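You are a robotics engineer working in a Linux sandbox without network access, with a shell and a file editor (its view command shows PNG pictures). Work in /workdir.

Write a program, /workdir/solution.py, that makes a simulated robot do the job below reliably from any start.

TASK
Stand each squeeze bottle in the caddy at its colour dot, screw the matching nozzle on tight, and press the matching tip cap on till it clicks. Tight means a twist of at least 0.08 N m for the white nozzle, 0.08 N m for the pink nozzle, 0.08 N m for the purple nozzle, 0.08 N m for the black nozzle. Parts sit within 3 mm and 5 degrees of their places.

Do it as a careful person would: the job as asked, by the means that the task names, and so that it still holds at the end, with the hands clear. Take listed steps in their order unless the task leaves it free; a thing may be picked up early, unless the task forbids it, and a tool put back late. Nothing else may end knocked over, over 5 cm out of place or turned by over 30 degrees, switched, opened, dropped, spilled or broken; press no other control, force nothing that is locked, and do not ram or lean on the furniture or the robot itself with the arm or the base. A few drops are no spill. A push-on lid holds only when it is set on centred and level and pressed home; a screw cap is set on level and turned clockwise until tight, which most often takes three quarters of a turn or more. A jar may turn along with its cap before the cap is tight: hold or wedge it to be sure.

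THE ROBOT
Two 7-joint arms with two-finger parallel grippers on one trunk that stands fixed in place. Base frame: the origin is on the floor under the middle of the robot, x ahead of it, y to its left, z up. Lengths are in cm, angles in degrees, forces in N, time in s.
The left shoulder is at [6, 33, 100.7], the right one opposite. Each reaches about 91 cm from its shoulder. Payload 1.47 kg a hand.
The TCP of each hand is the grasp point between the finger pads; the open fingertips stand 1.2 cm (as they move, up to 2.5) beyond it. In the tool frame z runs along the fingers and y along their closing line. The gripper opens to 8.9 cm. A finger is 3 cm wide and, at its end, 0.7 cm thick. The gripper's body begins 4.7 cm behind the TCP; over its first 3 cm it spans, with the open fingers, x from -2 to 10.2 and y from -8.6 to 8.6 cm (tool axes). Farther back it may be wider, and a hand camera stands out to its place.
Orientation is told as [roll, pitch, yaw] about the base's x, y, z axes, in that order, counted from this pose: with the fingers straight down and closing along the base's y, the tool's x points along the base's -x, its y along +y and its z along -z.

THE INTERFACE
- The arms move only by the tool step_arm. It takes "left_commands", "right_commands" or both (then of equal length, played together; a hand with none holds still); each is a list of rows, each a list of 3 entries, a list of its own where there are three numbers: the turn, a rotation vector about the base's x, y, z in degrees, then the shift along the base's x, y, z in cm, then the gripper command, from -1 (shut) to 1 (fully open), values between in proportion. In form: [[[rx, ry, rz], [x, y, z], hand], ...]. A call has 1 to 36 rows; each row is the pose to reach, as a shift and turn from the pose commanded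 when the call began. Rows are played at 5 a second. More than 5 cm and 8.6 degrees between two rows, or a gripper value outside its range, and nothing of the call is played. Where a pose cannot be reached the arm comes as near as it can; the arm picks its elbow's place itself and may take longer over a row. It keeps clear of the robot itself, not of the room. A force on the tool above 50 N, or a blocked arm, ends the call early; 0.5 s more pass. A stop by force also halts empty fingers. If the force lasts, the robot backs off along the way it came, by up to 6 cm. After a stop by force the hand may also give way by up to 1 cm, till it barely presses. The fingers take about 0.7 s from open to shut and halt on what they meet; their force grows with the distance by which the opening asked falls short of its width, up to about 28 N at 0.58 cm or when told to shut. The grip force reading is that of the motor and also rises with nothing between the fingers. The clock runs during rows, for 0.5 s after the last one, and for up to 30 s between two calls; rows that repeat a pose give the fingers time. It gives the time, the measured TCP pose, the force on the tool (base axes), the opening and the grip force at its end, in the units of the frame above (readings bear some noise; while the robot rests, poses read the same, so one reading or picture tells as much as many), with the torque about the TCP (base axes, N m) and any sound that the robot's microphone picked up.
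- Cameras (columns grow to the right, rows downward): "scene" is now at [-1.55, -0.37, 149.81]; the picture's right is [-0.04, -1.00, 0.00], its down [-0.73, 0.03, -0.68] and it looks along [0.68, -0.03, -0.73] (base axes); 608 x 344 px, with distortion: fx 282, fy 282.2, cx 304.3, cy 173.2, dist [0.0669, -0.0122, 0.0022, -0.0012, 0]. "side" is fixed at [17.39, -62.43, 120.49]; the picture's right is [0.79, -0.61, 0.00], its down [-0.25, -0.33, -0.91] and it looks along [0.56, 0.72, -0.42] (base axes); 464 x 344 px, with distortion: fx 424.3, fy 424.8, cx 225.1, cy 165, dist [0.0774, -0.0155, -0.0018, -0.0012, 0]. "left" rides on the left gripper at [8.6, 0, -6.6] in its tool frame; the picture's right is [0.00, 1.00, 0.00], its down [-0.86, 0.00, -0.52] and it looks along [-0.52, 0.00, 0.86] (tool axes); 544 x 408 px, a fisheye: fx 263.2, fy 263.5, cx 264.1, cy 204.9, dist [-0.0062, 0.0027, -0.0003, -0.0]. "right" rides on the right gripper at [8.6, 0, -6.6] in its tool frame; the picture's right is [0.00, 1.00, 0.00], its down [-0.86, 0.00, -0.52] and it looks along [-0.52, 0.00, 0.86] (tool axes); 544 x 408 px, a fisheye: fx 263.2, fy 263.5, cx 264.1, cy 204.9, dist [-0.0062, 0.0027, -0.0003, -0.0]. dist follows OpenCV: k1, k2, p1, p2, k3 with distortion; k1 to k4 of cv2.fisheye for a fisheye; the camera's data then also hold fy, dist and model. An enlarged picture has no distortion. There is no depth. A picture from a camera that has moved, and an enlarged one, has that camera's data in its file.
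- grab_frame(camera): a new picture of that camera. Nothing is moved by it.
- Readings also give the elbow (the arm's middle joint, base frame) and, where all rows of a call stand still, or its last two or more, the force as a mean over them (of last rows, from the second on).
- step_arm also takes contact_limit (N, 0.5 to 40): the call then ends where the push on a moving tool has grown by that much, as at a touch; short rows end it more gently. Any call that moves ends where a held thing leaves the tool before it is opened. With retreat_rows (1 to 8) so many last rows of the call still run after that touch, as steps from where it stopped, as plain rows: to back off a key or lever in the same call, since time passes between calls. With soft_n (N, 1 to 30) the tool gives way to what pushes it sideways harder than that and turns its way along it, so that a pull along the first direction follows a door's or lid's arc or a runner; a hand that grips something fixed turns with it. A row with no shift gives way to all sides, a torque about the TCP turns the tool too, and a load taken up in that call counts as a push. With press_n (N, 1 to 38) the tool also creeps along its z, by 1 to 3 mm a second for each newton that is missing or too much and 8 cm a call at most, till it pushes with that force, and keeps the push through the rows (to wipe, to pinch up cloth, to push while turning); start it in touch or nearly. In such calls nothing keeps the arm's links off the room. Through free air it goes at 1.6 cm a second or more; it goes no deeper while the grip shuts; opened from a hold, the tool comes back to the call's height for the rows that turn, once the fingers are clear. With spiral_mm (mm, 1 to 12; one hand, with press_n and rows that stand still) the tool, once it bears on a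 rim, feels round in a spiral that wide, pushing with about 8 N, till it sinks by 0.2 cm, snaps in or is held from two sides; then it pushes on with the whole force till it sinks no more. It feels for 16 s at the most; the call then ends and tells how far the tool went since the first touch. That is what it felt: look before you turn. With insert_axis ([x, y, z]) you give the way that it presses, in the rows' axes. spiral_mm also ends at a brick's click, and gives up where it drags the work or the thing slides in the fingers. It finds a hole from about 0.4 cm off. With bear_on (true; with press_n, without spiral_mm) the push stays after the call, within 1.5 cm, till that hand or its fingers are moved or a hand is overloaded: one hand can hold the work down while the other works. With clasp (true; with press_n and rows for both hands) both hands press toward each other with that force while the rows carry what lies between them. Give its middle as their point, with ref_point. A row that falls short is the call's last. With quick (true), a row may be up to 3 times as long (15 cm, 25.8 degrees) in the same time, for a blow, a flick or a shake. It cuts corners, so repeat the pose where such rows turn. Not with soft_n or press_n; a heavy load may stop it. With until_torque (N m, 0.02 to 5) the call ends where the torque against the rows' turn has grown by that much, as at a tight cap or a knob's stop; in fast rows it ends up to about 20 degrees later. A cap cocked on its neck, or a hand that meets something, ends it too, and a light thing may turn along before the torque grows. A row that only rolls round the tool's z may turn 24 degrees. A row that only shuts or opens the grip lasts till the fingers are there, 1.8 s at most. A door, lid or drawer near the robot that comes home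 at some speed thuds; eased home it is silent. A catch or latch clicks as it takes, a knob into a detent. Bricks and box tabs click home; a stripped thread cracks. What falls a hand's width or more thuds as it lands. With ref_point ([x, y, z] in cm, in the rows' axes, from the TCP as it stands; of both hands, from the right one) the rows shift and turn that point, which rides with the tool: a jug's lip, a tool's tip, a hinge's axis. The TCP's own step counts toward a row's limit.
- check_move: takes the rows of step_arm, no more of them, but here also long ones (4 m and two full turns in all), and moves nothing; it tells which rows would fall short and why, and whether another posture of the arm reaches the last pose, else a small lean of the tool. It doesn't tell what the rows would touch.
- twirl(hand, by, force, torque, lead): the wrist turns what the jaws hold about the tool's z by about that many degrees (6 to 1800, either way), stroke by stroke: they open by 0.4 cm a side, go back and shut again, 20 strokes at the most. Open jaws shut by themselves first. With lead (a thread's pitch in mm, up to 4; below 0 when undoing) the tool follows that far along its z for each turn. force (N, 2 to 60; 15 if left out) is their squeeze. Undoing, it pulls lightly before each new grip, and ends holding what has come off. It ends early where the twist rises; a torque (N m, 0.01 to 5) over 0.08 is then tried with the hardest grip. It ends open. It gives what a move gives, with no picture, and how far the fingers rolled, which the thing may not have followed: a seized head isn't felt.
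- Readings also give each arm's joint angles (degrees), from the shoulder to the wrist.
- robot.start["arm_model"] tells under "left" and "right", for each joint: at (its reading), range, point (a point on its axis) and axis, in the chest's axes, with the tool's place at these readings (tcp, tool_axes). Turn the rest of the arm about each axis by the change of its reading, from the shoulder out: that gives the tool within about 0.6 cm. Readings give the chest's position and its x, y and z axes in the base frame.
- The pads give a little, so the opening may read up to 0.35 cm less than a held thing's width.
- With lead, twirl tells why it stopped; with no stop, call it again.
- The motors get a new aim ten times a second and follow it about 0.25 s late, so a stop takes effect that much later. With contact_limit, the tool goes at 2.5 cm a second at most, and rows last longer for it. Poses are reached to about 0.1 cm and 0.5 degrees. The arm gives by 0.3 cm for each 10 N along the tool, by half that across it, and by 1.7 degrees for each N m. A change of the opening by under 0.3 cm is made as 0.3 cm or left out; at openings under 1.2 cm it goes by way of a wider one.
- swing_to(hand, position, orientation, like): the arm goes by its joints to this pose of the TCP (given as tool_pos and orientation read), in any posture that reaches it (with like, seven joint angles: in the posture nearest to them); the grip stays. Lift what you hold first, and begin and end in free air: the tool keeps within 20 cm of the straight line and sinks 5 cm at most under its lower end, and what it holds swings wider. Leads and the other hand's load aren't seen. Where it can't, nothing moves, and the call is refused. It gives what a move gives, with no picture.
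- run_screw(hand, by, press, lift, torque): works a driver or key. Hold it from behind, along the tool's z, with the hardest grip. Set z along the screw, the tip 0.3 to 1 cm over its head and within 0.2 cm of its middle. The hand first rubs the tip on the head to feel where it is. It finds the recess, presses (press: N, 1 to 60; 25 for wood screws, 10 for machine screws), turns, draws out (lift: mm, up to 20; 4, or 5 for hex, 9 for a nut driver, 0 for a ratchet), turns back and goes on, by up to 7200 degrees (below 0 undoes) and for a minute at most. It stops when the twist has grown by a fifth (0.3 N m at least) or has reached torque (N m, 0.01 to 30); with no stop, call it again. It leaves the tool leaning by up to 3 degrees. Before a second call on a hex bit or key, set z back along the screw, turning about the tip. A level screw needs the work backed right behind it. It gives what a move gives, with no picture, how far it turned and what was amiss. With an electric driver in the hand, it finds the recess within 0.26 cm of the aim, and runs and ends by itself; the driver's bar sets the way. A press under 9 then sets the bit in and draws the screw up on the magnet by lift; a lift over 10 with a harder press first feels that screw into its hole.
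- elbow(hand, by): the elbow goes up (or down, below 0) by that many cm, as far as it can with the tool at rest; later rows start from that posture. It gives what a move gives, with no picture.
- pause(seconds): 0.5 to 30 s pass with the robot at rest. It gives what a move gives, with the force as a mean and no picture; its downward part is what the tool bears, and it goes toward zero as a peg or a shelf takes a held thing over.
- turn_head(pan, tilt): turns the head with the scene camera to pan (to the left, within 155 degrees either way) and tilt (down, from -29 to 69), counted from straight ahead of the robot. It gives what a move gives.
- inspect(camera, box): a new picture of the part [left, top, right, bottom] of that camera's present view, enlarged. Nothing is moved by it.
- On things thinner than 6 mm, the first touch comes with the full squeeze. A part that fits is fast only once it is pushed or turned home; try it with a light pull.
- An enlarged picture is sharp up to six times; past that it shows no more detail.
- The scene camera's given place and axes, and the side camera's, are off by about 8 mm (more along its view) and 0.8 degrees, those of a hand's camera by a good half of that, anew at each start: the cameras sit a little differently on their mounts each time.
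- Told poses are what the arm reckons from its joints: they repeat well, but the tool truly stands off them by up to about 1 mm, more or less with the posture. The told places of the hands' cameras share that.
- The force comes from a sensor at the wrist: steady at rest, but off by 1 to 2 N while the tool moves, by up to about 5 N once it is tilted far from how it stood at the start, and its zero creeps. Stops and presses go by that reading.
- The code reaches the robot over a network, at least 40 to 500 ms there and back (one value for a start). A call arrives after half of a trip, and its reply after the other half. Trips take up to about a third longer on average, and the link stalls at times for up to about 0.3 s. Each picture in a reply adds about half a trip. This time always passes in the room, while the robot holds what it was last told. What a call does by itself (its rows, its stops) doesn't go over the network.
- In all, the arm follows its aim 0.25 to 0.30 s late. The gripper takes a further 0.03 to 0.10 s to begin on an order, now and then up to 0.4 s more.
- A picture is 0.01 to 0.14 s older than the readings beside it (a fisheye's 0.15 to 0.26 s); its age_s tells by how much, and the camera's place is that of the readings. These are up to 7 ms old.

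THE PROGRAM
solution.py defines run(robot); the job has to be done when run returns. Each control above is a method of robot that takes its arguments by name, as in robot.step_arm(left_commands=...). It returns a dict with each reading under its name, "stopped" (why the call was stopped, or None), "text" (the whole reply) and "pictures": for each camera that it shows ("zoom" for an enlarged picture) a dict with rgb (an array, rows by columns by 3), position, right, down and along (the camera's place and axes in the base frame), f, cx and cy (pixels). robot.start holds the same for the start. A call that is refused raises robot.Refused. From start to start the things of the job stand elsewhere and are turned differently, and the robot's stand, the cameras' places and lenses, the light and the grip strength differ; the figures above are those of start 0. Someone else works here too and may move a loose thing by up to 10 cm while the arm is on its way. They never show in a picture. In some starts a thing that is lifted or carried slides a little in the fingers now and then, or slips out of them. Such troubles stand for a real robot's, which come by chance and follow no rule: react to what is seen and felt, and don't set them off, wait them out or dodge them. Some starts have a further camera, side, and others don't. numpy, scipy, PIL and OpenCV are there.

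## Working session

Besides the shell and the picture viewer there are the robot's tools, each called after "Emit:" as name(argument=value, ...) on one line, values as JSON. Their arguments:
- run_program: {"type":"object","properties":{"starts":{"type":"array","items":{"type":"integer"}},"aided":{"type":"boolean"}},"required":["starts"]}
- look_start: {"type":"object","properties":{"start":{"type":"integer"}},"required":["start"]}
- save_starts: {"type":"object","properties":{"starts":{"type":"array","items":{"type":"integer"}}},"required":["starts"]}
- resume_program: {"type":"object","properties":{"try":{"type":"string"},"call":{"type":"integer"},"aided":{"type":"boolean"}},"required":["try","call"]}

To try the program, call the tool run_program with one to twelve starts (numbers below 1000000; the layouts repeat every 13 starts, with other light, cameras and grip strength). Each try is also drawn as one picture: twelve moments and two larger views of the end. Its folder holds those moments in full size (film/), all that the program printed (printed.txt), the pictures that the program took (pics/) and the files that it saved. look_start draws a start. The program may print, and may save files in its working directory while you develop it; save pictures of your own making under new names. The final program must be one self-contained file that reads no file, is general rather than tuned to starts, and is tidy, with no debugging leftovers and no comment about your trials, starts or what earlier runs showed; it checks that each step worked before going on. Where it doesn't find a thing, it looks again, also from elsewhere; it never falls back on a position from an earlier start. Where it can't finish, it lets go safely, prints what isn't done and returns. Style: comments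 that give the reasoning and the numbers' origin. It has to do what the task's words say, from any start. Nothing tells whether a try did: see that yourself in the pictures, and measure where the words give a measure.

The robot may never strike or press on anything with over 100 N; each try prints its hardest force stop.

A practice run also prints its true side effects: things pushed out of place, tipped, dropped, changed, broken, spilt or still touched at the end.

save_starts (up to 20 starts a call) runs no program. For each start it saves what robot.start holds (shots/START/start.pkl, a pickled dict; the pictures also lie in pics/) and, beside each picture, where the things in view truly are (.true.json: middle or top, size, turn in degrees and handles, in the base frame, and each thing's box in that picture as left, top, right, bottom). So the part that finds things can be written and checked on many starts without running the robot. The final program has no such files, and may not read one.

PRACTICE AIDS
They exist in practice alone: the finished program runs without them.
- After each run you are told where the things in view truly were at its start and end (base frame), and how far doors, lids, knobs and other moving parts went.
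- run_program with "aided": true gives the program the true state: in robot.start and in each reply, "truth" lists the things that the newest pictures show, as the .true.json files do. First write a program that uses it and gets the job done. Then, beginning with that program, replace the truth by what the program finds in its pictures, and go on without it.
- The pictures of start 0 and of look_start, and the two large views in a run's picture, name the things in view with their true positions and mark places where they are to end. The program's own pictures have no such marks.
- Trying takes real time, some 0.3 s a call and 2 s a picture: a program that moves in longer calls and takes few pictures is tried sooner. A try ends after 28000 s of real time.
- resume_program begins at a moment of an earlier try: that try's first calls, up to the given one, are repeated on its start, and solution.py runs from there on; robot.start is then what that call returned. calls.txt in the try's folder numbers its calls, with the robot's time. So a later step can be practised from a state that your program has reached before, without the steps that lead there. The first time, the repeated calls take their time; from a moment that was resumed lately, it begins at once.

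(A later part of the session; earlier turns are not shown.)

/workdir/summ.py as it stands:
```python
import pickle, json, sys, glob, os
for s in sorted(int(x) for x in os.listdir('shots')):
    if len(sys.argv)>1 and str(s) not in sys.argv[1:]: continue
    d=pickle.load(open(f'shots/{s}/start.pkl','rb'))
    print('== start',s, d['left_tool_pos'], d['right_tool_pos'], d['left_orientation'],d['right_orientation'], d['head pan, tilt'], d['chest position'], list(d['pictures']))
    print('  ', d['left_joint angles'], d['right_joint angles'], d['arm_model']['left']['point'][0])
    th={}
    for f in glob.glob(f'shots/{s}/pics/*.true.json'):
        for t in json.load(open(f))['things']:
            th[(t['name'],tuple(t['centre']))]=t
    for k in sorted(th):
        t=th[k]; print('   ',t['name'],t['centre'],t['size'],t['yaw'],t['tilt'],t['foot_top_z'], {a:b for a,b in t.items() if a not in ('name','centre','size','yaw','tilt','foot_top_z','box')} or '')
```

```bash
cd /workdir; ls -R runs/003_start0; cat runs/003_start0/calls.txt; head -c 7000 runs/003_start0/printed.txt | cut -c1-900; cat runs/003_start0/pics/*zoom*.json | head -5
```

```text
runs/003_start0:
calls.txt
film
film.png
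pics
printed.txt
solution.py

runs/003_start0/film:
00_0s.png
01_0s.png
02_0s.png
03_5s.png
04_5s.png
05_5s.png
06_5s.png
07_5s.png
08_5s.png
09_5s.png
10_5s.png
11_5s.png

runs/003_start0/pics:
000_left.json
000_left.png
000_right.json
000_right.png
000_scene.json
000_scene.png
000_side.json
000_side.png
001_zoom.json
001_zoom.png
002_zoom.json
002_zoom.png
003_zoom.json
003_zoom.png
004_zoom.json
004_zoom.png
005_zoom.json
005_zoom.png
006_zoom.json
006_zoom.png
013_zoom.json
013_zoom.png
015_right.json
015_right.png
1 0.1 s inspect
2 0.3 s inspect
3 0.5 s inspect
4 0.7 s inspect
5 0.8 s inspect
6 1.0 s inspect
7 1.2 s check_move
8 1.4 s check_move
9 1.5 s check_move
10 1.6 s check_move
11 3.5 s step_arm
12 5.0 s step_arm
13 5.1 s inspect
14 5.3 s grab_frame
/workdir/runs/003_start0 ['.link', 'solution.py', 'printed.txt', 'pics']
['Refused', 'start']
[{'name': 'bottle caddy', 'centre': [80.0, 0.0, 75.6], 'size': [25.0, 7.5, 3.2], 'yaw': -82.0, 'tilt': 0, 'foot_top_z': [74.0, 77.2]}, {'name': 'white squeeze bottle', 'centre': [70.5, -9.7, 77.8], 'size': [3.7, 3.7, 7.6], 'yaw': -172.0, 'tilt': 0, 'foot_top_z': [74.0, 81.6]}, {'name': 'pink squeeze bottle', 'centre': [70.6, -2.0, 77.8], 'size': [3.7, 3.7, 7.6], 'yaw': -103.0, 'tilt': 0, 'foot_top_z': [74.0, 81.6]}, {'name': 'purple squeeze bottle', 'centre': [61.8, -23.6, 77.8], 'size': [3.7, 3.7, 7.6], 'yaw': -7.0, 'tilt': 0, 'foot_top_z': [74.0, 81.6]}, {'name': 'black squeeze bottle', 'centre': [53.5, 14.8, 77.8], 'size': [3.7, 3.7, 7.6], 'yaw': 90.0, 'tilt': 0, 'foot_top_z': [74.0, 81.6]}, {'name': 'white nozzle', 'centre': [71.0, -15.1, 75.7], 'size': [2.6, 2.6, 3.5], 'yaw': 179.0, 'tilt': 0, 'foot_top_z': [74.0, 77.5]}, {'name': 'white tip cap', 'centre': [59.2, -6.5, 74.7], 'size
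3.58 times; it has an f, cx and cy of its own
{'position': array([ 17.39, -62.43, 120.49]), 'right': array([ 0.7918, -0.6107,  0.    ]), 'down': array([-0.2543, -0.3297, -0.9092]), 'along': array([ 0.5553,  0.7199, -0.4164]), 'f': 1520.8, 'cx': 36.2, 'cy': 102.4, 'age_s': 0.092, 'rgb': (348, 464, 3)}
{'position': array([ 34.55, -16.71, 108.17]), 'right': array([-3.e-04,  1.e+00, -8.e-04]), 'down': array([8.561e-01, 7.000e-04, 5.167e-01]), 'along': array([ 5.167e-01, -5.000e-04, -8.561e-01]), 'f': 996.3, 'cx': -22.4, 'cy': -18.9, 'age_s': 0.17, 'rgb': (544, 544, 3)}
65 every row is in reach
70 every row is in reach
75 every row is in reach
80 right hand would fall short: row 1 (row 1: the arm is stretched; short by 4.6 cm and 0.0 degrees; no clear posture reaches the last pose from here; it does with the tool turned by [21.0, -21.0, 0.0] degrees about the base axes)
dict_keys(['stopped', 'text', 'right hand would fall short', 'truth', 'pictures'])
t: 3.5
left_tool_pos: [36.21, 14.87, 108.14]
left_orientation: [0.1, 0.1, -0.1]
left_contact_force: [0.4, 0.1, 0.2]
left_wrist_torque: [-0.01, 0.07, -0.01]
left_grip_width: 8.88
left_gripper_force: 0.1
left_joint angles: [61.5, -27.1, -23.5, 121.4, -10.5, 83.9, -138.5]
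left_elbow: [3.49, 41.9, 128.99]
right_tool_pos: [55.2, -10.72, 92.58]
right_orientation: [-0.1, 0.1, -0.1]
right_contact_force: [-0.2, 0.1, 0.0]
right_wrist_torque: [-0.01, -0.03, 0.01]
right_grip_width: 8.88
right_gripper_force: 0.0
right_joint angles: [73.0, 25.5, -56.6, 103.3, 23.4, 64.2, -171.6]
right_elbow: [14.61, -19.7, 125.89]
right joints allow a turn about the tool's z of: [360.0, -10.0]
chest position: [0.0, -0.0, 100.7]
chest axes: [[1.0, 0.0, 0.0], [0.0, 1.0, 0.0], [0.0, 0.0, 1.0]]
head pan, tilt: [-2.4, 47.3]
dict_keys(['stopped', 'text', 't', 'left_tool_pos', 'left_orientation', 'left_contact_force', 'left_wrist_torque', 'left_grip_width', 'left_gripper_force', 'left_joint angles', 'left_elbow', 'right_tool_pos', 'right_orientation', 'right_contact_force', 'right_wrist_torque', 'right_grip_width', 'right_gripper_force', 'right_joint angles', 'right_elbow', "right joints allow a turn about the tool's z of", 'chest position', 'chest axes', 'head pan, tilt', 'truth', 'pictures']) dict_keys([])
t: 5.0
left_tool_pos: [36.21, 14.86, 108.14]
left_orientation: [0.1, 0.1, -0.1]
left_contact_force: [0.2, 0.2, 0.2]
left_mean force: [0.24, 0.16, 0.19]
left_wrist_torque: [-0.03, 0.03, 0.0]
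left_grip_width: 8.88
left_gripper_force: 0.1
left_joint angles: [61.5, -27.0, -23.5, 121.4, -10.5, 83.9, -138.5]
left_elbow: [3.49, 41.9, 128.99]
right_tool_pos: [55.16, -10.65, 92.58]
right_orientation: [0.0, 0.1, 0.0]
right_contact_force: [-0.1, 0.2, 0.1]
right_mean force: [-0.11, 0.14, 0.04]
right_wrist_torque: [-0.02, -0.02, 0.01]
right_grip_width: 0.0
right_gripper_force: 22.9
right_joint angles: [73.2, 25.3, -56.6, 103.6, 23.4, 63.9, -171.5]
right_elbow: [14.59, -19.79, 126.0]
right joints allow a turn about the tool's z of: [360.0, -10.0]
chest position: [0.0, -0.0, 100.7]
chest axes: [[1.0, 0.0, 0.0], [0.0, 1.0, 0.0], [0.0, 0.0, 1.0]]
head pan, tilt: [-2.4, 47.3]
taken dict_keys(['stopped', 'text', 'taken', 'truth', 'pictures'])
{"position": [17.39, -62.43, 120.49], "right": [0.7918, -0.6107, 0.0], "down": [-0.2543, -0.3297, -0.9092], "along": [0.5553, 0.7199, -0.4164], "f": 1520.8, "cx": 36.2, "cy": 102.4, "age_s": 0.092}{"position": [17.39, -62.43, 120.49], "right": [0.7918, -0.6107, 0.0], "down": [-0.2543, -0.3297, -0.9092], "along": [0.5553, 0.7199, -0.4164], "f": 873.9, "cx": -24.3, "cy": 234.8, "age_s": 0.083}{"position": [17.39, -62.43, 120.49], "right": [0.7918, -0.6107, 0.0], "down": [-0.2543, -0.3297, -0.9092], "along": [0.5553, 0.7199, -0.4164], "f": 1347.0, "cx": 247.9, "cy": 47.4, "age_s": 0.064}{"position": [17.39, -62.43, 120.49], "right": [0.7918, -0.6107, 0.0], "down": [-0.2543, -0.3297, -0.9092], "along": [0.5553, 0.7199, -0.4164], "f": 1486.4, "cx": 406.3, "cy": 365.2, "age_s": 0.122}{"position": [-1.55, -0.37, 149.81], "right": [-0.042, -0.9991, 0.0], "down": [-0.7337, 0.0309, -0.6787], "along": [0.6781, -0.0285, -0.7344], "f": 820.5, "cx": 308.9, "cy": 354.9, "age_s": 0.021}{"position": [34.55, -16.71, 108.17], "right": [-0.0003, 1.0, -0.0008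], "down": [0.8561, 0.0007, 0.5167], "along": [0.5167, -0.0005, -0.8561], "f": 996.3, "cx": -22.4, "cy": -18.9, "age_s": 0.17}{"position": [17.39, -62.43, 120.49], "right": [0.7918, -0.6107, 0.0], "down": [-0.2543, -0.3297, -0.9092], "along": [0.5553, 0.7199, -0.4164], "f": 929.6, "cx": 242.9, "cy": 271.3, "age_s": 0.086}
```

View /workdir/runs/003_start0/film.png

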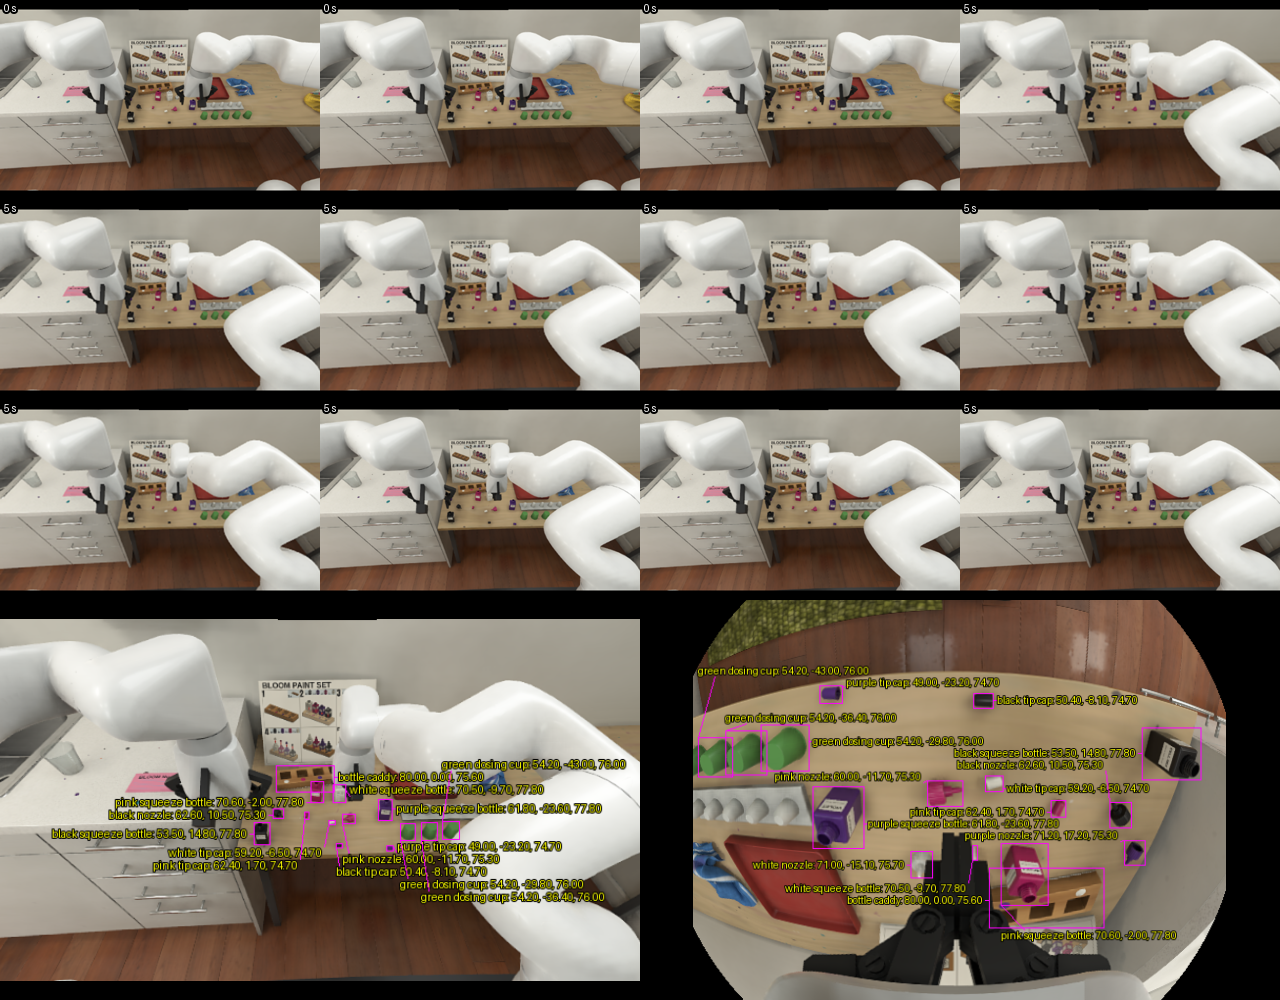

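```bash
cd /workdir; cat > mont.py <<'E'
import sys
from PIL import Image, ImageDraw
def mont(files,out,cols=3,scale=1.0,label=True):
    ims=[Image.open(f).convert('RGB') for f in files]
    ims=[im.resize((int(im.width*scale),int(im.height*scale)),Image.LANCZOS) if scale!=1 else im for im in ims]
    w=max(i.width for i in ims);h=max(i.height for i in ims)
    M=Image.new('RGB',(w*min(cols,len(ims)),h*((len(ims)+cols-1)//cols)))
    d=ImageDraw.Draw(M)
    for i,im in enumerate(ims):
        M.paste(im,((i%cols)*w,(i//cols)*h))
        if label: d.text(((i%cols)*w+3,(i//cols)*h+3),files[i].split('/')[-1],fill=(255,255,0))
    M.save(out)
if __name__=='__main__':
    mont(sys.argv[4:],sys.argv[1],int(sys.argv[2]),float(sys.argv[3]))
E
python3 mont.py v/a.png 3 1 runs/003_start0/pics/00[1-6]_zoom.png; python3 mont.py v/b.png 2 1 runs/003_start0/pics/013_zoom.png runs/003_start0/pics/015_right.png
```

```text
(no output)
```

View /workdir/v/a.png

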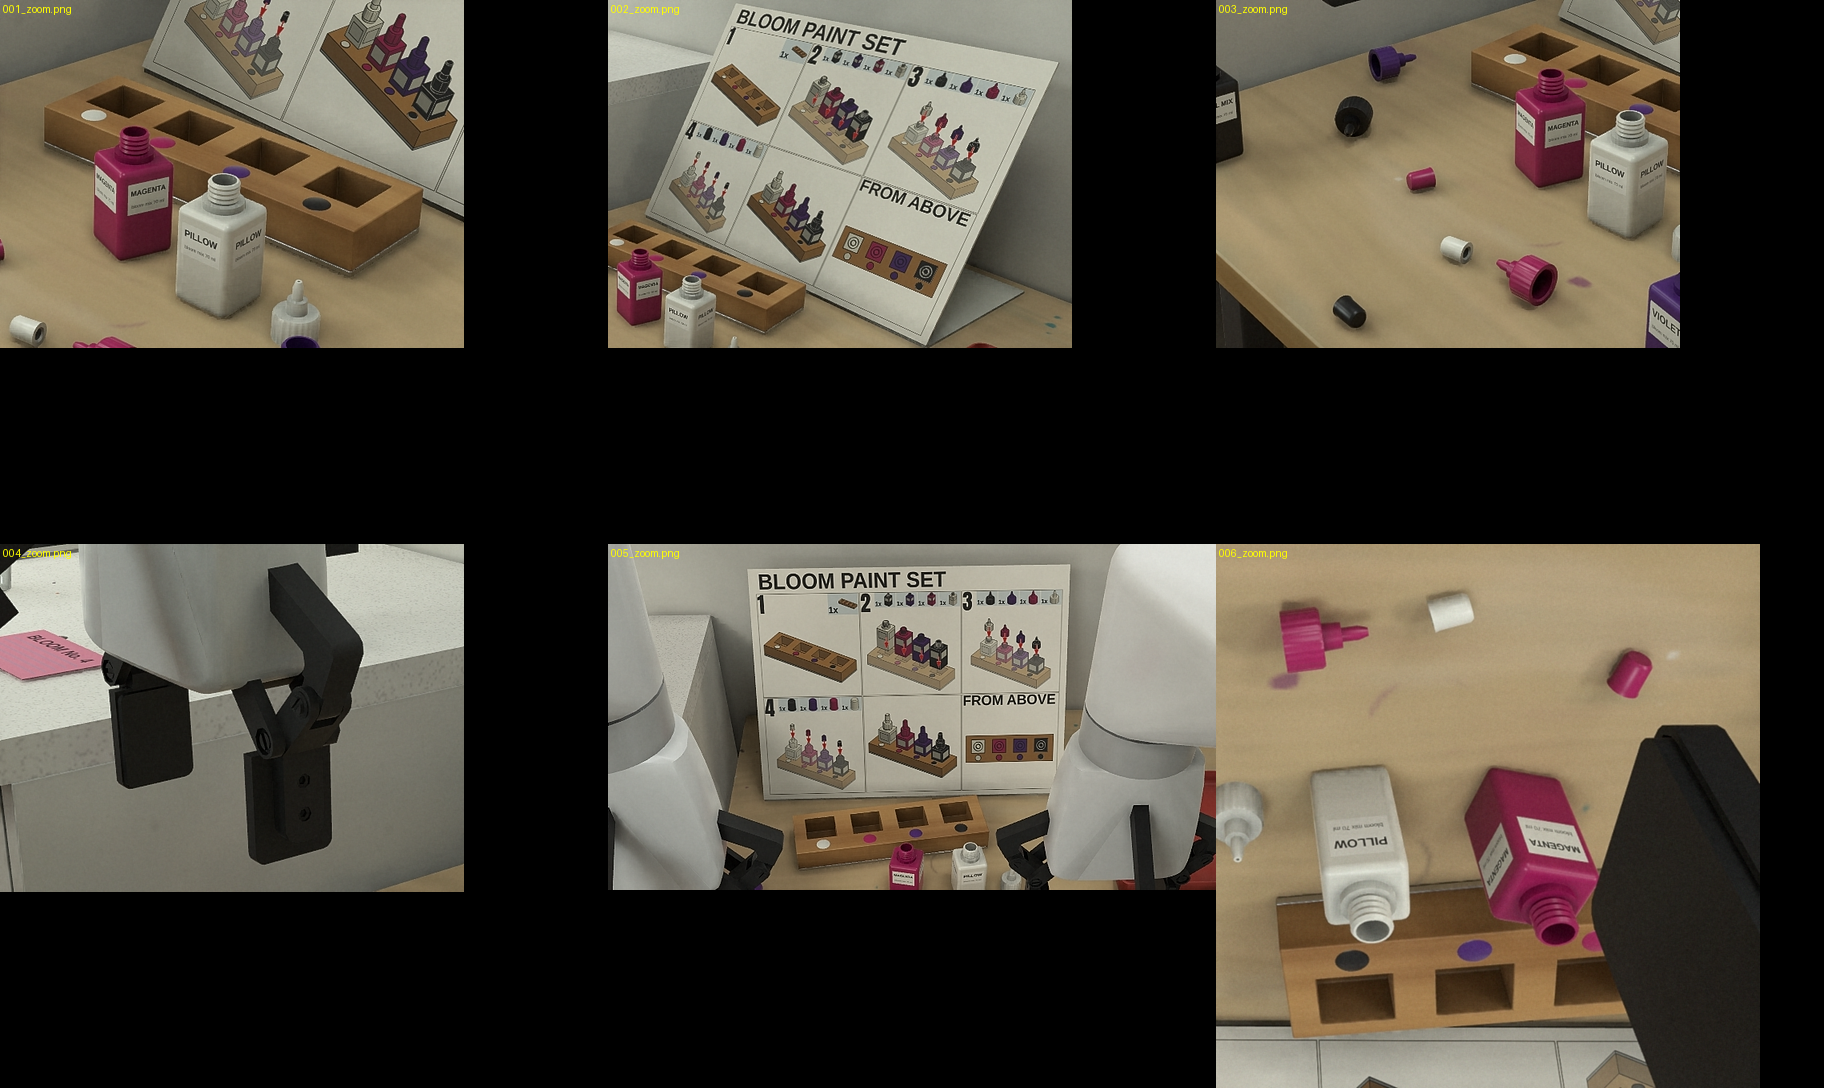

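View /workdir/v/b.png

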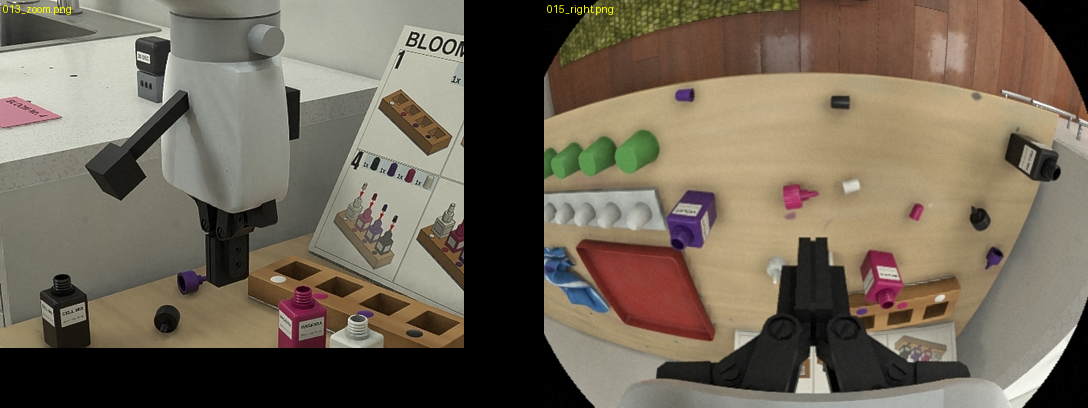

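```bash
mkdir -p /workdir/src; cd /workdir
cat > src/k0.py <<'E'
import math
import numpy as np
from scipy.spatial.transform import Rotation as Rot

DOWN = np.diag([-1.0, 1.0, -1.0])
UP = np.array([0, 0, 1.0])

def rot(v_deg):
    return Rot.from_rotvec(np.radians(np.asarray(v_deg, float))).as_matrix()
def rotvec(R):
    return np.degrees(Rot.from_matrix(R).as_rotvec())
def pose(R, p):
    T = np.eye(4); T[:3, :3] = R; T[:3, 3] = p
    return T
def tool_axes(az, lean, flip=False):
    """tool z leans by `lean` from straight down toward azimuth az; camera on top (flip: underneath)"""
    R = rot([0, 0, az]) @ rot([0, -lean, 0]) @ DOWN
    return R if flip else R @ np.diag([-1.0, -1.0, 1.0])

class Kin:
    def __init__(self, start, hand):
        m = start['arm_model'][hand]
        C = np.array(start['chest axes']).T; c = np.array(start['chest position'])
        self.q0 = np.array(m['at']); self.lo, self.hi = np.array(m['range']).T
        self.P = np.array(m['point']) @ C.T + c
        A = np.array(m['axis']) @ C.T; self.A = A / np.linalg.norm(A, axis=1)[:, None]
        self.T0 = pose(Rot.from_matrix(C @ np.array(m['tool_axes']).T).as_matrix(), C @ m['tcp'] + c)
        self.K = np.array([np.cross(np.eye(3), a) for a in self.A]); self.K2 = self.K @ self.K
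    def fk(self, q):
        d = np.radians(q - self.q0)
        Rs = np.eye(3) + np.sin(d)[:, None, None] * self.K + (1 - np.cos(d))[:, None, None] * self.K2
        R = np.eye(3); t = np.zeros(3); P = np.empty((7, 3)); A = np.empty((7, 3))
        for i in range(7):
            P[i] = R @ self.P[i] + t; A[i] = R @ self.A[i]
            R = R @ Rs[i]; t = P[i] - R @ self.P[i]
        return pose(R @ self.T0[:3, :3], R @ self.T0[:3, 3] + t), P, A
    def ik(self, T, q, n=60):
        q = np.array(q, float)
        for _ in range(n):
            F, P, A = self.fk(q)
            e = np.r_[T[:3, 3] - F[:3, 3], 20 * np.radians(rotvec(T[:3, :3] @ F[:3, :3].T))]
            if np.abs(e).max() < 0.02: return q
            J = np.vstack([np.cross(A, F[:3, 3] - P).T, 20 * A.T])
            dq = np.degrees(J.T @ np.linalg.solve(J @ J.T + 1.0 * np.eye(6), e))
            q = np.clip(q + dq * min(1, 20 / np.abs(dq).max()), self.lo + 3, self.hi - 3)
        return None
E
cat > t1.py <<'E'
import pickle,sys
sys.path.insert(0,'src')
from k0 import *
np.set_printoptions(precision=2,suppress=True,linewidth=150)
d=pickle.load(open('shots/0/start.pkl','rb'))
for h in ('left','right'):
    k=Kin(d,h)
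    T,P,A=k.fk(np.zeros(7)); print(h); print(T); print(P); print(A)
k=Kin(d,'right'); print(k.fk(np.array([73.2, 25.3, -56.6, 103.6, 23.4, 63.9, -171.5]))[0])
for s in (1,3,12):
    d=pickle.load(open(f'shots/{s}/start.pkl','rb')); print(Kin(d,'right').fk(np.zeros(7))[0][:3,3])
E
python3 t1.py
```

```text
left
[[ -1.    -0.    -0.    -4.09]
 [  0.    -1.    -0.    33.01]
 [ -0.    -0.     1.   188.93]
 [  0.     0.     0.     1.  ]]
[[  6.01  33.   100.7 ]
 [  6.01  33.   100.7 ]
 [  6.01  33.   130.  ]
 [ 11.27  33.   130.  ]
 [  3.51  33.   164.25]
 [  3.51  33.   164.25]
 [ -4.09  33.01 173.95]]
[[ 0.  0. -1.]
 [ 0.  1.  0.]
 [-0.  0. -1.]
 [ 0.  1.  0.]
 [-0.  0. -1.]
 [ 0.  1.  0.]
 [ 0.  0. -1.]]
right
[[ -1.    -0.    -0.    -4.12]
 [  0.    -1.    -0.   -33.  ]
 [ -0.    -0.     1.   188.92]
 [  0.     0.     0.     1.  ]]
[[  5.99 -33.   100.7 ]
 [  5.99 -33.   100.7 ]
 [  5.99 -33.   130.  ]
 [ 11.24 -33.   130.  ]
 [  3.49 -33.   164.25]
 [  3.49 -33.   164.25]
 [ -4.12 -33.   173.94]]
[[ 0.  0.  1.]
 [ 0.  1.  0.]
 [-0.  0.  1.]
 [ 0.  1. -0.]
 [-0.  0.  1.]
 [ 0.  1.  0.]
 [-0. -0.  1.]]
[[ -1.     0.    -0.    55.1 ]
 [  0.     1.    -0.   -10.65]
 [  0.    -0.    -1.    92.54]
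 [  0.     0.     0.     1.  ]]
[ -4.12 -32.99 188.9 ]
[ -4.13 -32.98 188.92]
[ -4.1  -33.02 188.92]
```

```bash
cd /workdir; cat > src/k0.py <<'E'
import math
import numpy as np
from scipy.spatial.transform import Rotation as Rot
np.set_printoptions(precision=2,suppress=True,linewidth=170)
DOWN = np.diag([-1.0, 1.0, -1.0])
UP = np.array([0, 0, 1.0])

def rot(v_deg):
    return Rot.from_rotvec(np.radians(np.asarray(v_deg, float))).as_matrix()
def rotvec(R):
    return np.degrees(Rot.from_matrix(R).as_rotvec())
def pose(R, p):
    T = np.eye(4); T[:3, :3] = R; T[:3, 3] = p
    return T
def shifted(T, d):
    return pose(T[:3,:3], T[:3,3]+d)
def turned(T, v, c):
    R=rot(v); return pose(R@T[:3,:3], R@(T[:3,3]-c)+c)
def heading(az):
    return np.array([math.cos(math.radians(az)), math.sin(math.radians(az)), 0])
def tool_axes(az, lean, flip=False):
    """tool z leans by `lean` from straight down toward azimuth az; camera on top (flip: underneath)"""
    R = rot([0, 0, az]) @ rot([0, -lean, 0]) @ DOWN
    return R if flip else R @ np.diag([-1.0, -1.0, 1.0])
def tip_reach(w):
    return 1.2 + math.sqrt(5.5**2-(w/2-0.87)**2) - 4.18

class Kin:
    def __init__(self, start, hand):
        m = start['arm_model'][hand]
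        C = np.array(start['chest axes']).T; c = np.array(start['chest position'])
        self.q0 = np.array(m['at']); self.lo, self.hi = np.array(m['range']).T
        self.P = np.array(m['point']) @ C.T + c
        A = np.array(m['axis']) @ C.T; self.A = A / np.linalg.norm(A, axis=1)[:, None]
        self.T0 = pose(Rot.from_matrix(C @ np.array(m['tool_axes']).T).as_matrix(), C @ m['tcp'] + c)
        self.K = np.array([np.cross(np.eye(3), a) for a in self.A]); self.K2 = self.K @ self.K
        self.S=self.P[0]
    def fk(self, q):
        d = np.radians(q - self.q0)
        Rs = np.eye(3) + np.sin(d)[:, None, None] * self.K + (1 - np.cos(d))[:, None, None] * self.K2
        R = np.eye(3); t = np.zeros(3); P = np.empty((7, 3)); A = np.empty((7, 3))
        for i in range(7):
            P[i] = R @ self.P[i] + t; A[i] = R @ self.A[i]
            R = R @ Rs[i]; t = P[i] - R @ self.P[i]
        return pose(R @ self.T0[:3, :3], R @ self.T0[:3, 3] + t), P, A
    def ik(self, T, q, n=80, pull=0.0):
        q = np.array(q, float)
        for it in range(n):
            F, P, A = self.fk(q)
            e = np.r_[T[:3, 3] - F[:3, 3], 20 * np.radians(rotvec(T[:3, :3] @ F[:3, :3].T))]
            J = np.vstack([np.cross(A, F[:3, 3] - P).T, 20 * A.T])
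            Ji = J.T @ np.linalg.inv(J @ J.T + 0.5 * np.eye(6))
            dq = np.degrees(Ji @ e)
            if pull and it < 25:
                g=np.zeros(7); g[2]=-q[2]*pull
                dq += g - Ji@(J@g)
            elif np.abs(e).max() < 0.02: return q
            q = np.clip(q + dq * min(1, 25 / np.abs(dq).max()), self.lo + 3, self.hi - 3)
        return None
    def posture(self, T):
        w = T[:3,3]-24.7*T[:3,2]-self.S
        best=None
        for q7 in (-110,0,110):
            q=np.array([math.degrees(math.atan2(w[1],w[0]))*self.A[0][2], 30,0,80,0,50,q7])
            q=self.ik(T,q,pull=0.5)
            if q is not None and (best is None or abs(q[2])+0.2*abs(q[4])<abs(best[2])+0.2*abs(best[4])): best=q
        return best

class Arm:
    def __init__(self, robot, hand):
        self.robot, self.hand = robot, hand
        self.kin = Kin(robot.start, hand) if 'arm_model' in robot.start else Kin(START0, hand)
        self.grip = 1.0
        self.read(robot.start)
        self.grip = self.width/8.9*2-1
    def read(self, r):
        h=self.hand
        self.r=r
        self.T = pose(Rot.from_euler('xyz', r[h+'_orientation'], degrees=True).as_matrix() @ DOWN, r[h+'_tool_pos'])
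        self.q = np.array(r[h+'_joint angles']); self.width=r[h+'_grip_width']
        self.force=np.array(r.get(h+'_mean force', r[h+'_contact_force'])); self.torque=np.array(r[h+'_wrist_torque'])
        return r
    def show(self, tag=''):
        r=self.r;h=self.hand
        print(f"[{r['t']:.0f}] {tag} {h[0]} p{self.T[:3,3]} o{r[h+'_orientation']} w{self.width} gf{r[h+'_gripper_force']} F{self.force} M{self.torque} q{self.q.round(0)} stop={r['stopped']}", [l for l in r['text'].split('\n') if not l.startswith(('left_','right_','chest','head','t:','right joints','left joints'))] or '')
    def rows(self, Ts, grips, **kw):
        rows=[[rotvec(T[:3,:3]@self.T[:3,:3].T).tolist(), (T[:3,3]-self.T[:3,3]).tolist(), float(g)] for T,g in zip(Ts,grips)]
        self.grip=grips[-1]
        return self.read(self.robot.step_arm(**{self.hand+'_commands':rows}, **kw))
    def line(self, T, width=None, step=3.0, turn=7.0, hold=0, **kw):
        g=self.grip if width is None else min(1,width/8.9*2-1)
        d=T[:3,3]-self.T[:3,3]; v=rotvec(T[:3,:3]@self.T[:3,:3].T)
        n=min(36-hold,max(1,math.ceil(max(np.linalg.norm(d)/step,np.linalg.norm(v)/turn))))
        Ts=[pose(rot(v*i/n)@self.T[:3,:3], self.T[:3,3]+d*i/n) for i in range(1,n+1)]+[T]*hold
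        return self.rows(Ts,[g]*len(Ts),**kw)
    def by(self,d,**kw): return self.line(shifted(self.T,np.array(d,float)),**kw)
    def jaws(self,width,n=1):
        return self.rows([self.T]*n,[min(1,width/8.9*2-1)]*n)
    def swing(self,T,like=None):
        like=self.kin.posture(T) if like is None else like
        o=Rot.from_matrix(T[:3,:3]@DOWN.T).as_euler('xyz',degrees=True)
        kw={} if like is None else dict(like=like.tolist())
        r=self.read(self.robot.swing_to(hand=self.hand,position=T[:3,3].tolist(),orientation=o.tolist(),**kw))
        print('like',like); self.show('swing'); return r
    def zoom(self,box):
        return self.robot.inspect(camera=self.hand,box=[int(b) for b in box])['pictures']['zoom']
    def frame(self):
        return self.robot.grab_frame(camera=self.hand)['pictures'][self.hand]
def project(pic,X):
    X=np.asarray(X,float)-pic['position']
    x,y,z=X@pic['right'],X@pic['down'],X@pic['along']
    if pic.get('model')=='fisheye':
        r=np.hypot(x,y)+1e-9; th=np.arctan2(r,z); k=pic['dist']
        s=th*(1+k[0]*th**2+k[1]*th**4+k[2]*th**6+k[3]*th**8)/r
        return np.stack([pic['cx']+pic['f']*x*s,pic['cy']+pic['fy']*y*s],-1)
    return np.stack([pic['cx']+pic['f']*x/z,pic['cy']+pic.get('fy',pic['f'])*y/z],-1)
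def hand_px(arm,X):
    p=dict(arm.robot.start['pictures'][arm.hand]) if arm.hand in arm.robot.start['pictures'] else dict(START0['pictures'][arm.hand])
    R=arm.T[:3,:3]
    p.update(position=arm.T[:3,3]+R@[8.6,0,-6.6],right=R[:,1],down=R@[-.857,0,-.516],along=R@[-.516,0,.857])
    return project(p,X)
def zoom_at(arm,X,half):
    u,v=hand_px(arm,X); u=np.clip(u,half,544-half); v=np.clip(v,half*.75,408-half*.75)
    return arm.zoom([u-half,v-half*.75,u+half,v+half*.75])
def other_zoom(robot,cam,X,half):
    p=START0['pictures'][cam]; u,v=project(p,X); H,W=p['rgb'].shape[:2]
    u=np.clip(u,half,W-half); v=np.clip(v,half*.75,H-half*.75)
    return robot.inspect(camera=cam,box=[int(u-half),int(v-half*.75),int(u+half),int(v+half*.75)])
def truth(r,name):
    for t in r.get('truth') or []:
        if t['name']==name: return t
def look_at(X,az,pitch,dist):
    """camera at dist from X, looking along azimuth az, pitch deg from straight down; camera on top of the tool"""
    R=tool_axes(az,pitch+31)
    return pose(R, np.array(X)-dist*(R@[-.516,0,.857])-R@[8.6,0,-6.6])
import pickle
START0=pickle.load(open('/workdir/shots/0/start.pkl','rb'))
E
cat > e1.py <<'E'
import time
def run(robot):
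    t0=time.time()
    L,R=Arm(robot,'left'),Arm(robot,'right')
    L.swing(pose(tool_axes(30,20),[35,45,112]))
    R.swing(look_at([80,0,77],0,20,26))
    R.frame(); zoom_at(R,[80,0,77],140);zoom_at(R,[80,-6,77],70)
    print(time.time()-t0)
    R.swing(look_at([60,-11.7,75],0,0,19))
    R.frame(); zoom_at(R,[60,-11.7,75],46); zoom_at(R,[59.2,-6.5,74.7],46)
    R.swing(look_at([60,-11.7,75],70,55,19))
    R.frame(); zoom_at(R,[60,-11.7,75],46); zoom_at(R,[59.2,-6.5,74.7],46)
    R.swing(look_at([70.6,-2,79],10,65,22))
    R.frame(); zoom_at(R,[70.6,-2,78],70); zoom_at(R,[71,-15.1,75.7],46)
    print(time.time()-t0)
    R.swing(pose(tool_axes(20,0),[52,0,80]))
    for w in (8.9,5,2.6,0):
        R.jaws(w); R.show('jaws')
        R.frame()
        R.line(shifted(R.T,[0,0,-6]),step=0.5,contact_limit=3); R.show('touch')
        R.line(pose(tool_axes(20,0),[52,0,78]))
    print(time.time()-t0)
E
cat src/k0.py e1.py > solution.py
```

```text
(no output)
```

Emit:
run_program(starts=[0], aided=true)

```text
start 0: the program ran to its end; ended at 36 s after 34 calls; force stops 2, the hardest at 55 N; side effects: none; picture: runs/004_start0/film.png
truly, at the start (base frame, cm): bottle caddy middle [80.0, 0.0, 75.6], turned -82.0 degrees; white squeeze bottle middle [70.5, -9.7, 77.8], turned -172.0 degrees; pink squeeze bottle middle [70.6, -2.0, 77.8], turned -103.0 degrees; purple squeeze bottle middle [61.8, -23.6, 77.8], turned -7.0 degrees; black squeeze bottle middle [53.5, 14.8, 77.8], turned 90.0 degrees; white nozzle middle [71.0, -15.1, 75.7], turned 179.0 degrees; white tip cap middle [59.2, -6.5, 74.7], turned 108.0 degrees; pink nozzle middle [60.0, -11.7, 75.3], turned -81.0 degrees; pink tip cap middle [62.4, 1.7, 74.7], turned 167.0 degrees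; purple nozzle middle [71.2, 17.2, 75.3], turned 170.0 degrees; purple tip cap middle [49.0, -23.2, 74.7], turned -96.0 degrees; black nozzle middle [62.6, 10.5, 75.3], turned 48.0 degrees; black tip cap middle [50.4, -8.1, 74.7], turned -90.0 degrees; green dosing cup middle [54.2, -29.8, 76.0], turned 180.0 degrees; green dosing cup middle [54.2, -36.4, 76.0], turned 180.0 degrees; green dosing cup middle [54.2, -43.0, 76.0], turned 180.0 degrees
truly, at the end (base frame, cm): bottle caddy middle [80.0, 0.0, 75.6], turned -82.0 degrees; white squeeze bottle middle [70.5, -9.7, 77.8], turned -172.0 degrees; pink squeeze bottle middle [70.6, -2.0, 77.8], turned -103.0 degrees; purple squeeze bottle middle [61.8, -23.6, 77.8], turned -7.0 degrees; black squeeze bottle middle [53.5, 14.8, 77.8], turned 90.0 degrees; white nozzle middle [71.0, -15.1, 75.7], turned 179.0 degrees; white tip cap middle [58.9, -6.5, 74.6], turned -163.0 degrees; pink nozzle middle [58.5, -8.0, 75.0], turned 87.0 degrees; pink tip cap middle [62.4, 1.7, 74.7], turned 167.0 degrees; purple nozzle middle [71.2, 17.2, 75.3], turned 170.0 degrees; purple tip cap middle [49.0, -23.2, 74.7], turned -96.0 degrees; black nozzle middle [62.6, 10.5, 75.3], turned 48.0 degrees; black tip cap middle [50.4, -8.1, 74.7], turned -90.0 degrees; green dosing cup middle [54.2, -29.8, 76.0], turned 180.0 degrees; label card middle [62.0, 43.0, 91.1], turned -90.0 degrees; green dosing cup middle [54.2, -36.4, 76.0], turned 180.0 degrees
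 row 12 (right hand): the force on the tool changed by as much as was asked; the commanded pose now lies on the row's line, as far along as the tool got ['stops so far: 2, the hardest at 55 N', "stopped in row 12 (right hand): the force on the tool changed by as much as was asked; the commanded pose now lies on the row's line, as far along as the tool got"]
[26] jaws r p[51.98  0.   78.06] o[0.1, 0.1, -160.0] w4.99 gf0.1 F[0.11 0.21 0.14] M[-0.01  0.01  0.  ] q[ 35.  32.   1. 105.  -1.  43.  16.] stop=None ['stops so far: 2, the hardest at 55 N']
[28] touch r p[52.01  0.03 76.28] o[0.1, 0.0, -160.0] w4.99 gf0.1 F[ 0.1 -0.1  0.8] M[-0.02  0.02  0.01] q[ 35.  34.   1. 105.  -1.  41.  16.] stop=stopped in row 6 (right hand): the force on the tool changed by as much as was asked; the commanded pose now lies on the row's line, as far along as the tool got ['stops so far: 2, the hardest at 55 N', "stopped in row 6 (right hand): the force on the tool changed by as much as was asked; the commanded pose now lies on the row's line, as far along as the tool got"]
[30] jaws r p[51.95 -0.   77.99] o[0.1, 0.1, -160.0] w2.59 gf0.1 F[0.12 0.24 0.02] M[-0.04  0.03  0.  ] q[ 35.  32.   1. 105.  -1.  42.  16.] stop=None ['stops so far: 2, the hardest at 55 N']
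[32] touch r p[51.95  0.02 76.49] o[0.1, 0.0, -160.0] w2.59 gf0.1 F[0.2 0.  0.6] M[-0.03  0.02  0.01] q[ 35.  34.   1. 105.  -1.  41.  16.] stop=stopped in row 5 (right hand): the force on the tool changed by as much as was asked; the commanded pose now lies on the row's line, as far along as the tool got ['stops so far: 2, the hardest at 55 N', "stopped in row 5 (right hand): the force on the tool changed by as much as was asked; the commanded pose now lies on the row's line, as far along as the tool got"]
[34] jaws r p[52.   -0.05 78.01] o[0.1, 0.1, -160.0] w0.0 gf22.7 F[0.3  0.2  0.06] M[-0.02  0.03  0.  ] q[ 35.  32.   1. 105.  -1.  42.  16.] stop=None ['stops so far: 2, the hardest at 55 N']
[35] touch r p[52.03 -0.01 76.42] o[0.1, 0.0, -160.0] w0.0 gf22.7 F[0.3 0.1 0.5] M[-0.02  0.04  0.  ] q[ 35.  34.   1. 105.  -1.  41.  16.] stop=stopped in row 5 (right hand): the force on the tool changed by as much as was asked; the commanded pose now lies on the row's line, as far along as the tool got ['stops so far: 2, the hardest at 55 N', "stopped in row 5 (right hand): the force on the tool changed by as much as was asked; the commanded pose now lies on the row's line, as far along as the tool got"]
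20.275534629821777
```

```bash
cd /workdir; cut -c1-330 runs/004_start0/printed.txt | head -24; ls runs/004_start0/pics/*.png; python3 mont.py v/a.png 3 1 $(ls runs/004_start0/pics/*.png | grep -v /000_ | head -12)
```

```text
like [-20.11 -47.93  -0.01 136.84  -3.57  71.4   10.46]
[4] swing l p[ 34.97  44.98 111.96] o[0.2, 19.9, -149.8] w8.88 gf0.2 F[ 0.3 -0.3  0. ] M[0.07 0.05 0.01] q[-19. -48.  -1. 137.  -4.  72.  11.] stop=None 
like [ 28.9   34.73  -0.06  93.26 -78.35  22.47  96.55]
[9] swing r p[70.88  0.05 90.57] o[0.1, 51.0, -179.7] w8.88 gf0.0 F[-0.3  0.5  0.8] M[-0.07  0.08 -0.07] q[ 31.  35.  -3.  93. -77.  21.  96.] stop=None 
4.542421340942383
like [ 21.11  14.6   -0.06 130.05 -60.63  12.23  78.32]
[12] swing r p[ 56.05 -11.8   83.91] o[0.2, 31.2, -179.9] w8.88 gf0.0 F[0.  0.3 0.7] M[-0.06  0.08 -0.07] q[ 19.  15.   2. 130. -62.  13.  80.] stop=None 
like [-14.91  76.15  -0.33  89.94 -86.05 -85.23  13.93]
[14] swing r p[58.72 -9.36 75.51] o[1.4, 23.4, -144.2] w9.04 gf1.7 F[-1.9 -1.3  4.8] M[-0.14  0.06 -0.04] q[ -9.  37.  28. 119. -57.   9.  30.] stop=stopped (right hand): the force on the tool passed its limit at 50 N (the readings are from after the stop); the commanded pose is now the measured one ['stops so far: 1, the hardes
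like [  32.93   43.89    7.31  128.91 -152.68   91.77  172.  ]
[17] swing r p[57.22 -9.22 75.14] o[10.2, 17.9, -161.1] w8.67 gf0.0 F[-2.2 -2.1  6.5] M[0.01 0.2  0.09] q[  0.  35.  27. 116. -64.  29.  60.] stop=stopped (right hand): the force on the tool passed its limit at 55 N (the readings are from after the stop); the commanded pose is now the measured one ['stops so far: 2, the hardest 
11.841213941574097
like [ 35.68  30.24  -0.01 104.67   0.01  45.09  15.64]
[19] swing r p[52.01 -0.02 80.06] o[0.1, 0.0, -160.0] w8.88 gf0.0 F[0.1 0.3 0.3] M[-0.04  0.02 -0.01] q[ 35.  30.   0. 105.  -0.  45.  16.] stop=None ['stops so far: 2, the hardest at 55 N']
[20] jaws r p[52.01 -0.03 80.03] o[0.1, 0.0, -160.0] w8.88 gf0.1 F[0.13 0.13 0.28] M[-0.01  0.02  0.  ] q[ 35.  30.   0. 105.  -0.  45.  16.] stop=None ['stops so far: 2, the hardest at 55 N']
[23] touch r p[52.01 -0.01 75.2 ] o[0.0, 0.0, -160.0] w8.88 gf0.3 F[ 0.1 -0.4  1.1] M[0.01 0.02 0.02] q[ 35.  36.   1. 105.  -1.  39.  16.] stop=stopped in row 12 (right hand): the force on the tool changed by as much as was asked; the commanded pose now lies on the row's line, as far along as the tool got ['stops so far: 2, the
[26] jaws r p[51.98  0.   78.06] o[0.1, 0.1, -160.0] w4.99 gf0.1 F[0.11 0.21 0.14] M[-0.01  0.01  0.  ] q[ 35.  32.   1. 105.  -1.  43.  16.] stop=None ['stops so far: 2, the hardest at 55 N']
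[28] touch r p[52.01  0.03 76.28] o[0.1, 0.0, -160.0] w4.99 gf0.1 F[ 0.1 -0.1  0.8] M[-0.02  0.02  0.01] q[ 35.  34.   1. 105.  -1.  41.  16.] stop=stopped in row 6 (right hand): the force on the tool changed by as much as was asked; the commanded pose now lies on the row's line, as far along as the tool got ['stops so far: 2, t
[30] jaws r p[51.95 -0.   77.99] o[0.1, 0.1, -160.0] w2.59 gf0.1 F[0.12 0.24 0.02] M[-0.04  0.03  0.  ] q[ 35.  32.   1. 105.  -1.  42.  16.] stop=None ['stops so far: 2, the hardest at 55 N']
[32] touch r p[51.95  0.02 76.49] o[0.1, 0.0, -160.0] w2.59 gf0.1 F[0.2 0.  0.6] M[-0.03  0.02  0.01] q[ 35.  34.   1. 105.  -1.  41.  16.] stop=stopped in row 5 (right hand): the force on the tool changed by as much as was asked; the commanded pose now lies on the row's line, as far along as the tool got ['stops so far: 2, the 
[34] jaws r p[52.   -0.05 78.01] o[0.1, 0.1, -160.0] w0.0 gf22.7 F[0.3  0.2  0.06] M[-0.02  0.03  0.  ] q[ 35.  32.   1. 105.  -1.  42.  16.] stop=None ['stops so far: 2, the hardest at 55 N']
[35] touch r p[52.03 -0.01 76.42] o[0.1, 0.0, -160.0] w0.0 gf22.7 F[0.3 0.1 0.5] M[-0.02  0.04  0.  ] q[ 35.  34.   1. 105.  -1.  41.  16.] stop=stopped in row 5 (right hand): the force on the tool changed by as much as was asked; the commanded pose now lies on the row's line, as far along as the tool got ['stops so far: 2, the 
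20.275534629821777
runs/004_start0/pics/000_left.png
runs/004_start0/pics/000_right.png
runs/004_start0/pics/000_scene.png
runs/004_start0/pics/000_side.png
runs/004_start0/pics/004_right.png
runs/004_start0/pics/005_zoom.png
runs/004_start0/pics/006_zoom.png
runs/004_start0/pics/008_right.png
runs/004_start0/pics/009_zoom.png
runs/004_start0/pics/010_zoom.png
runs/004_start0/pics/012_right.png
runs/004_start0/pics/013_zoom.png
runs/004_start0/pics/015_zoom.png
runs/004_start0/pics/017_right.png
runs/004_start0/pics/018_zoom.png
runs/004_start0/pics/019_zoom.png
runs/004_start0/pics/023_right.png
runs/004_start0/pics/028_right.png
runs/004_start0/pics/032_right.png
runs/004_start0/pics/037_right.png
```

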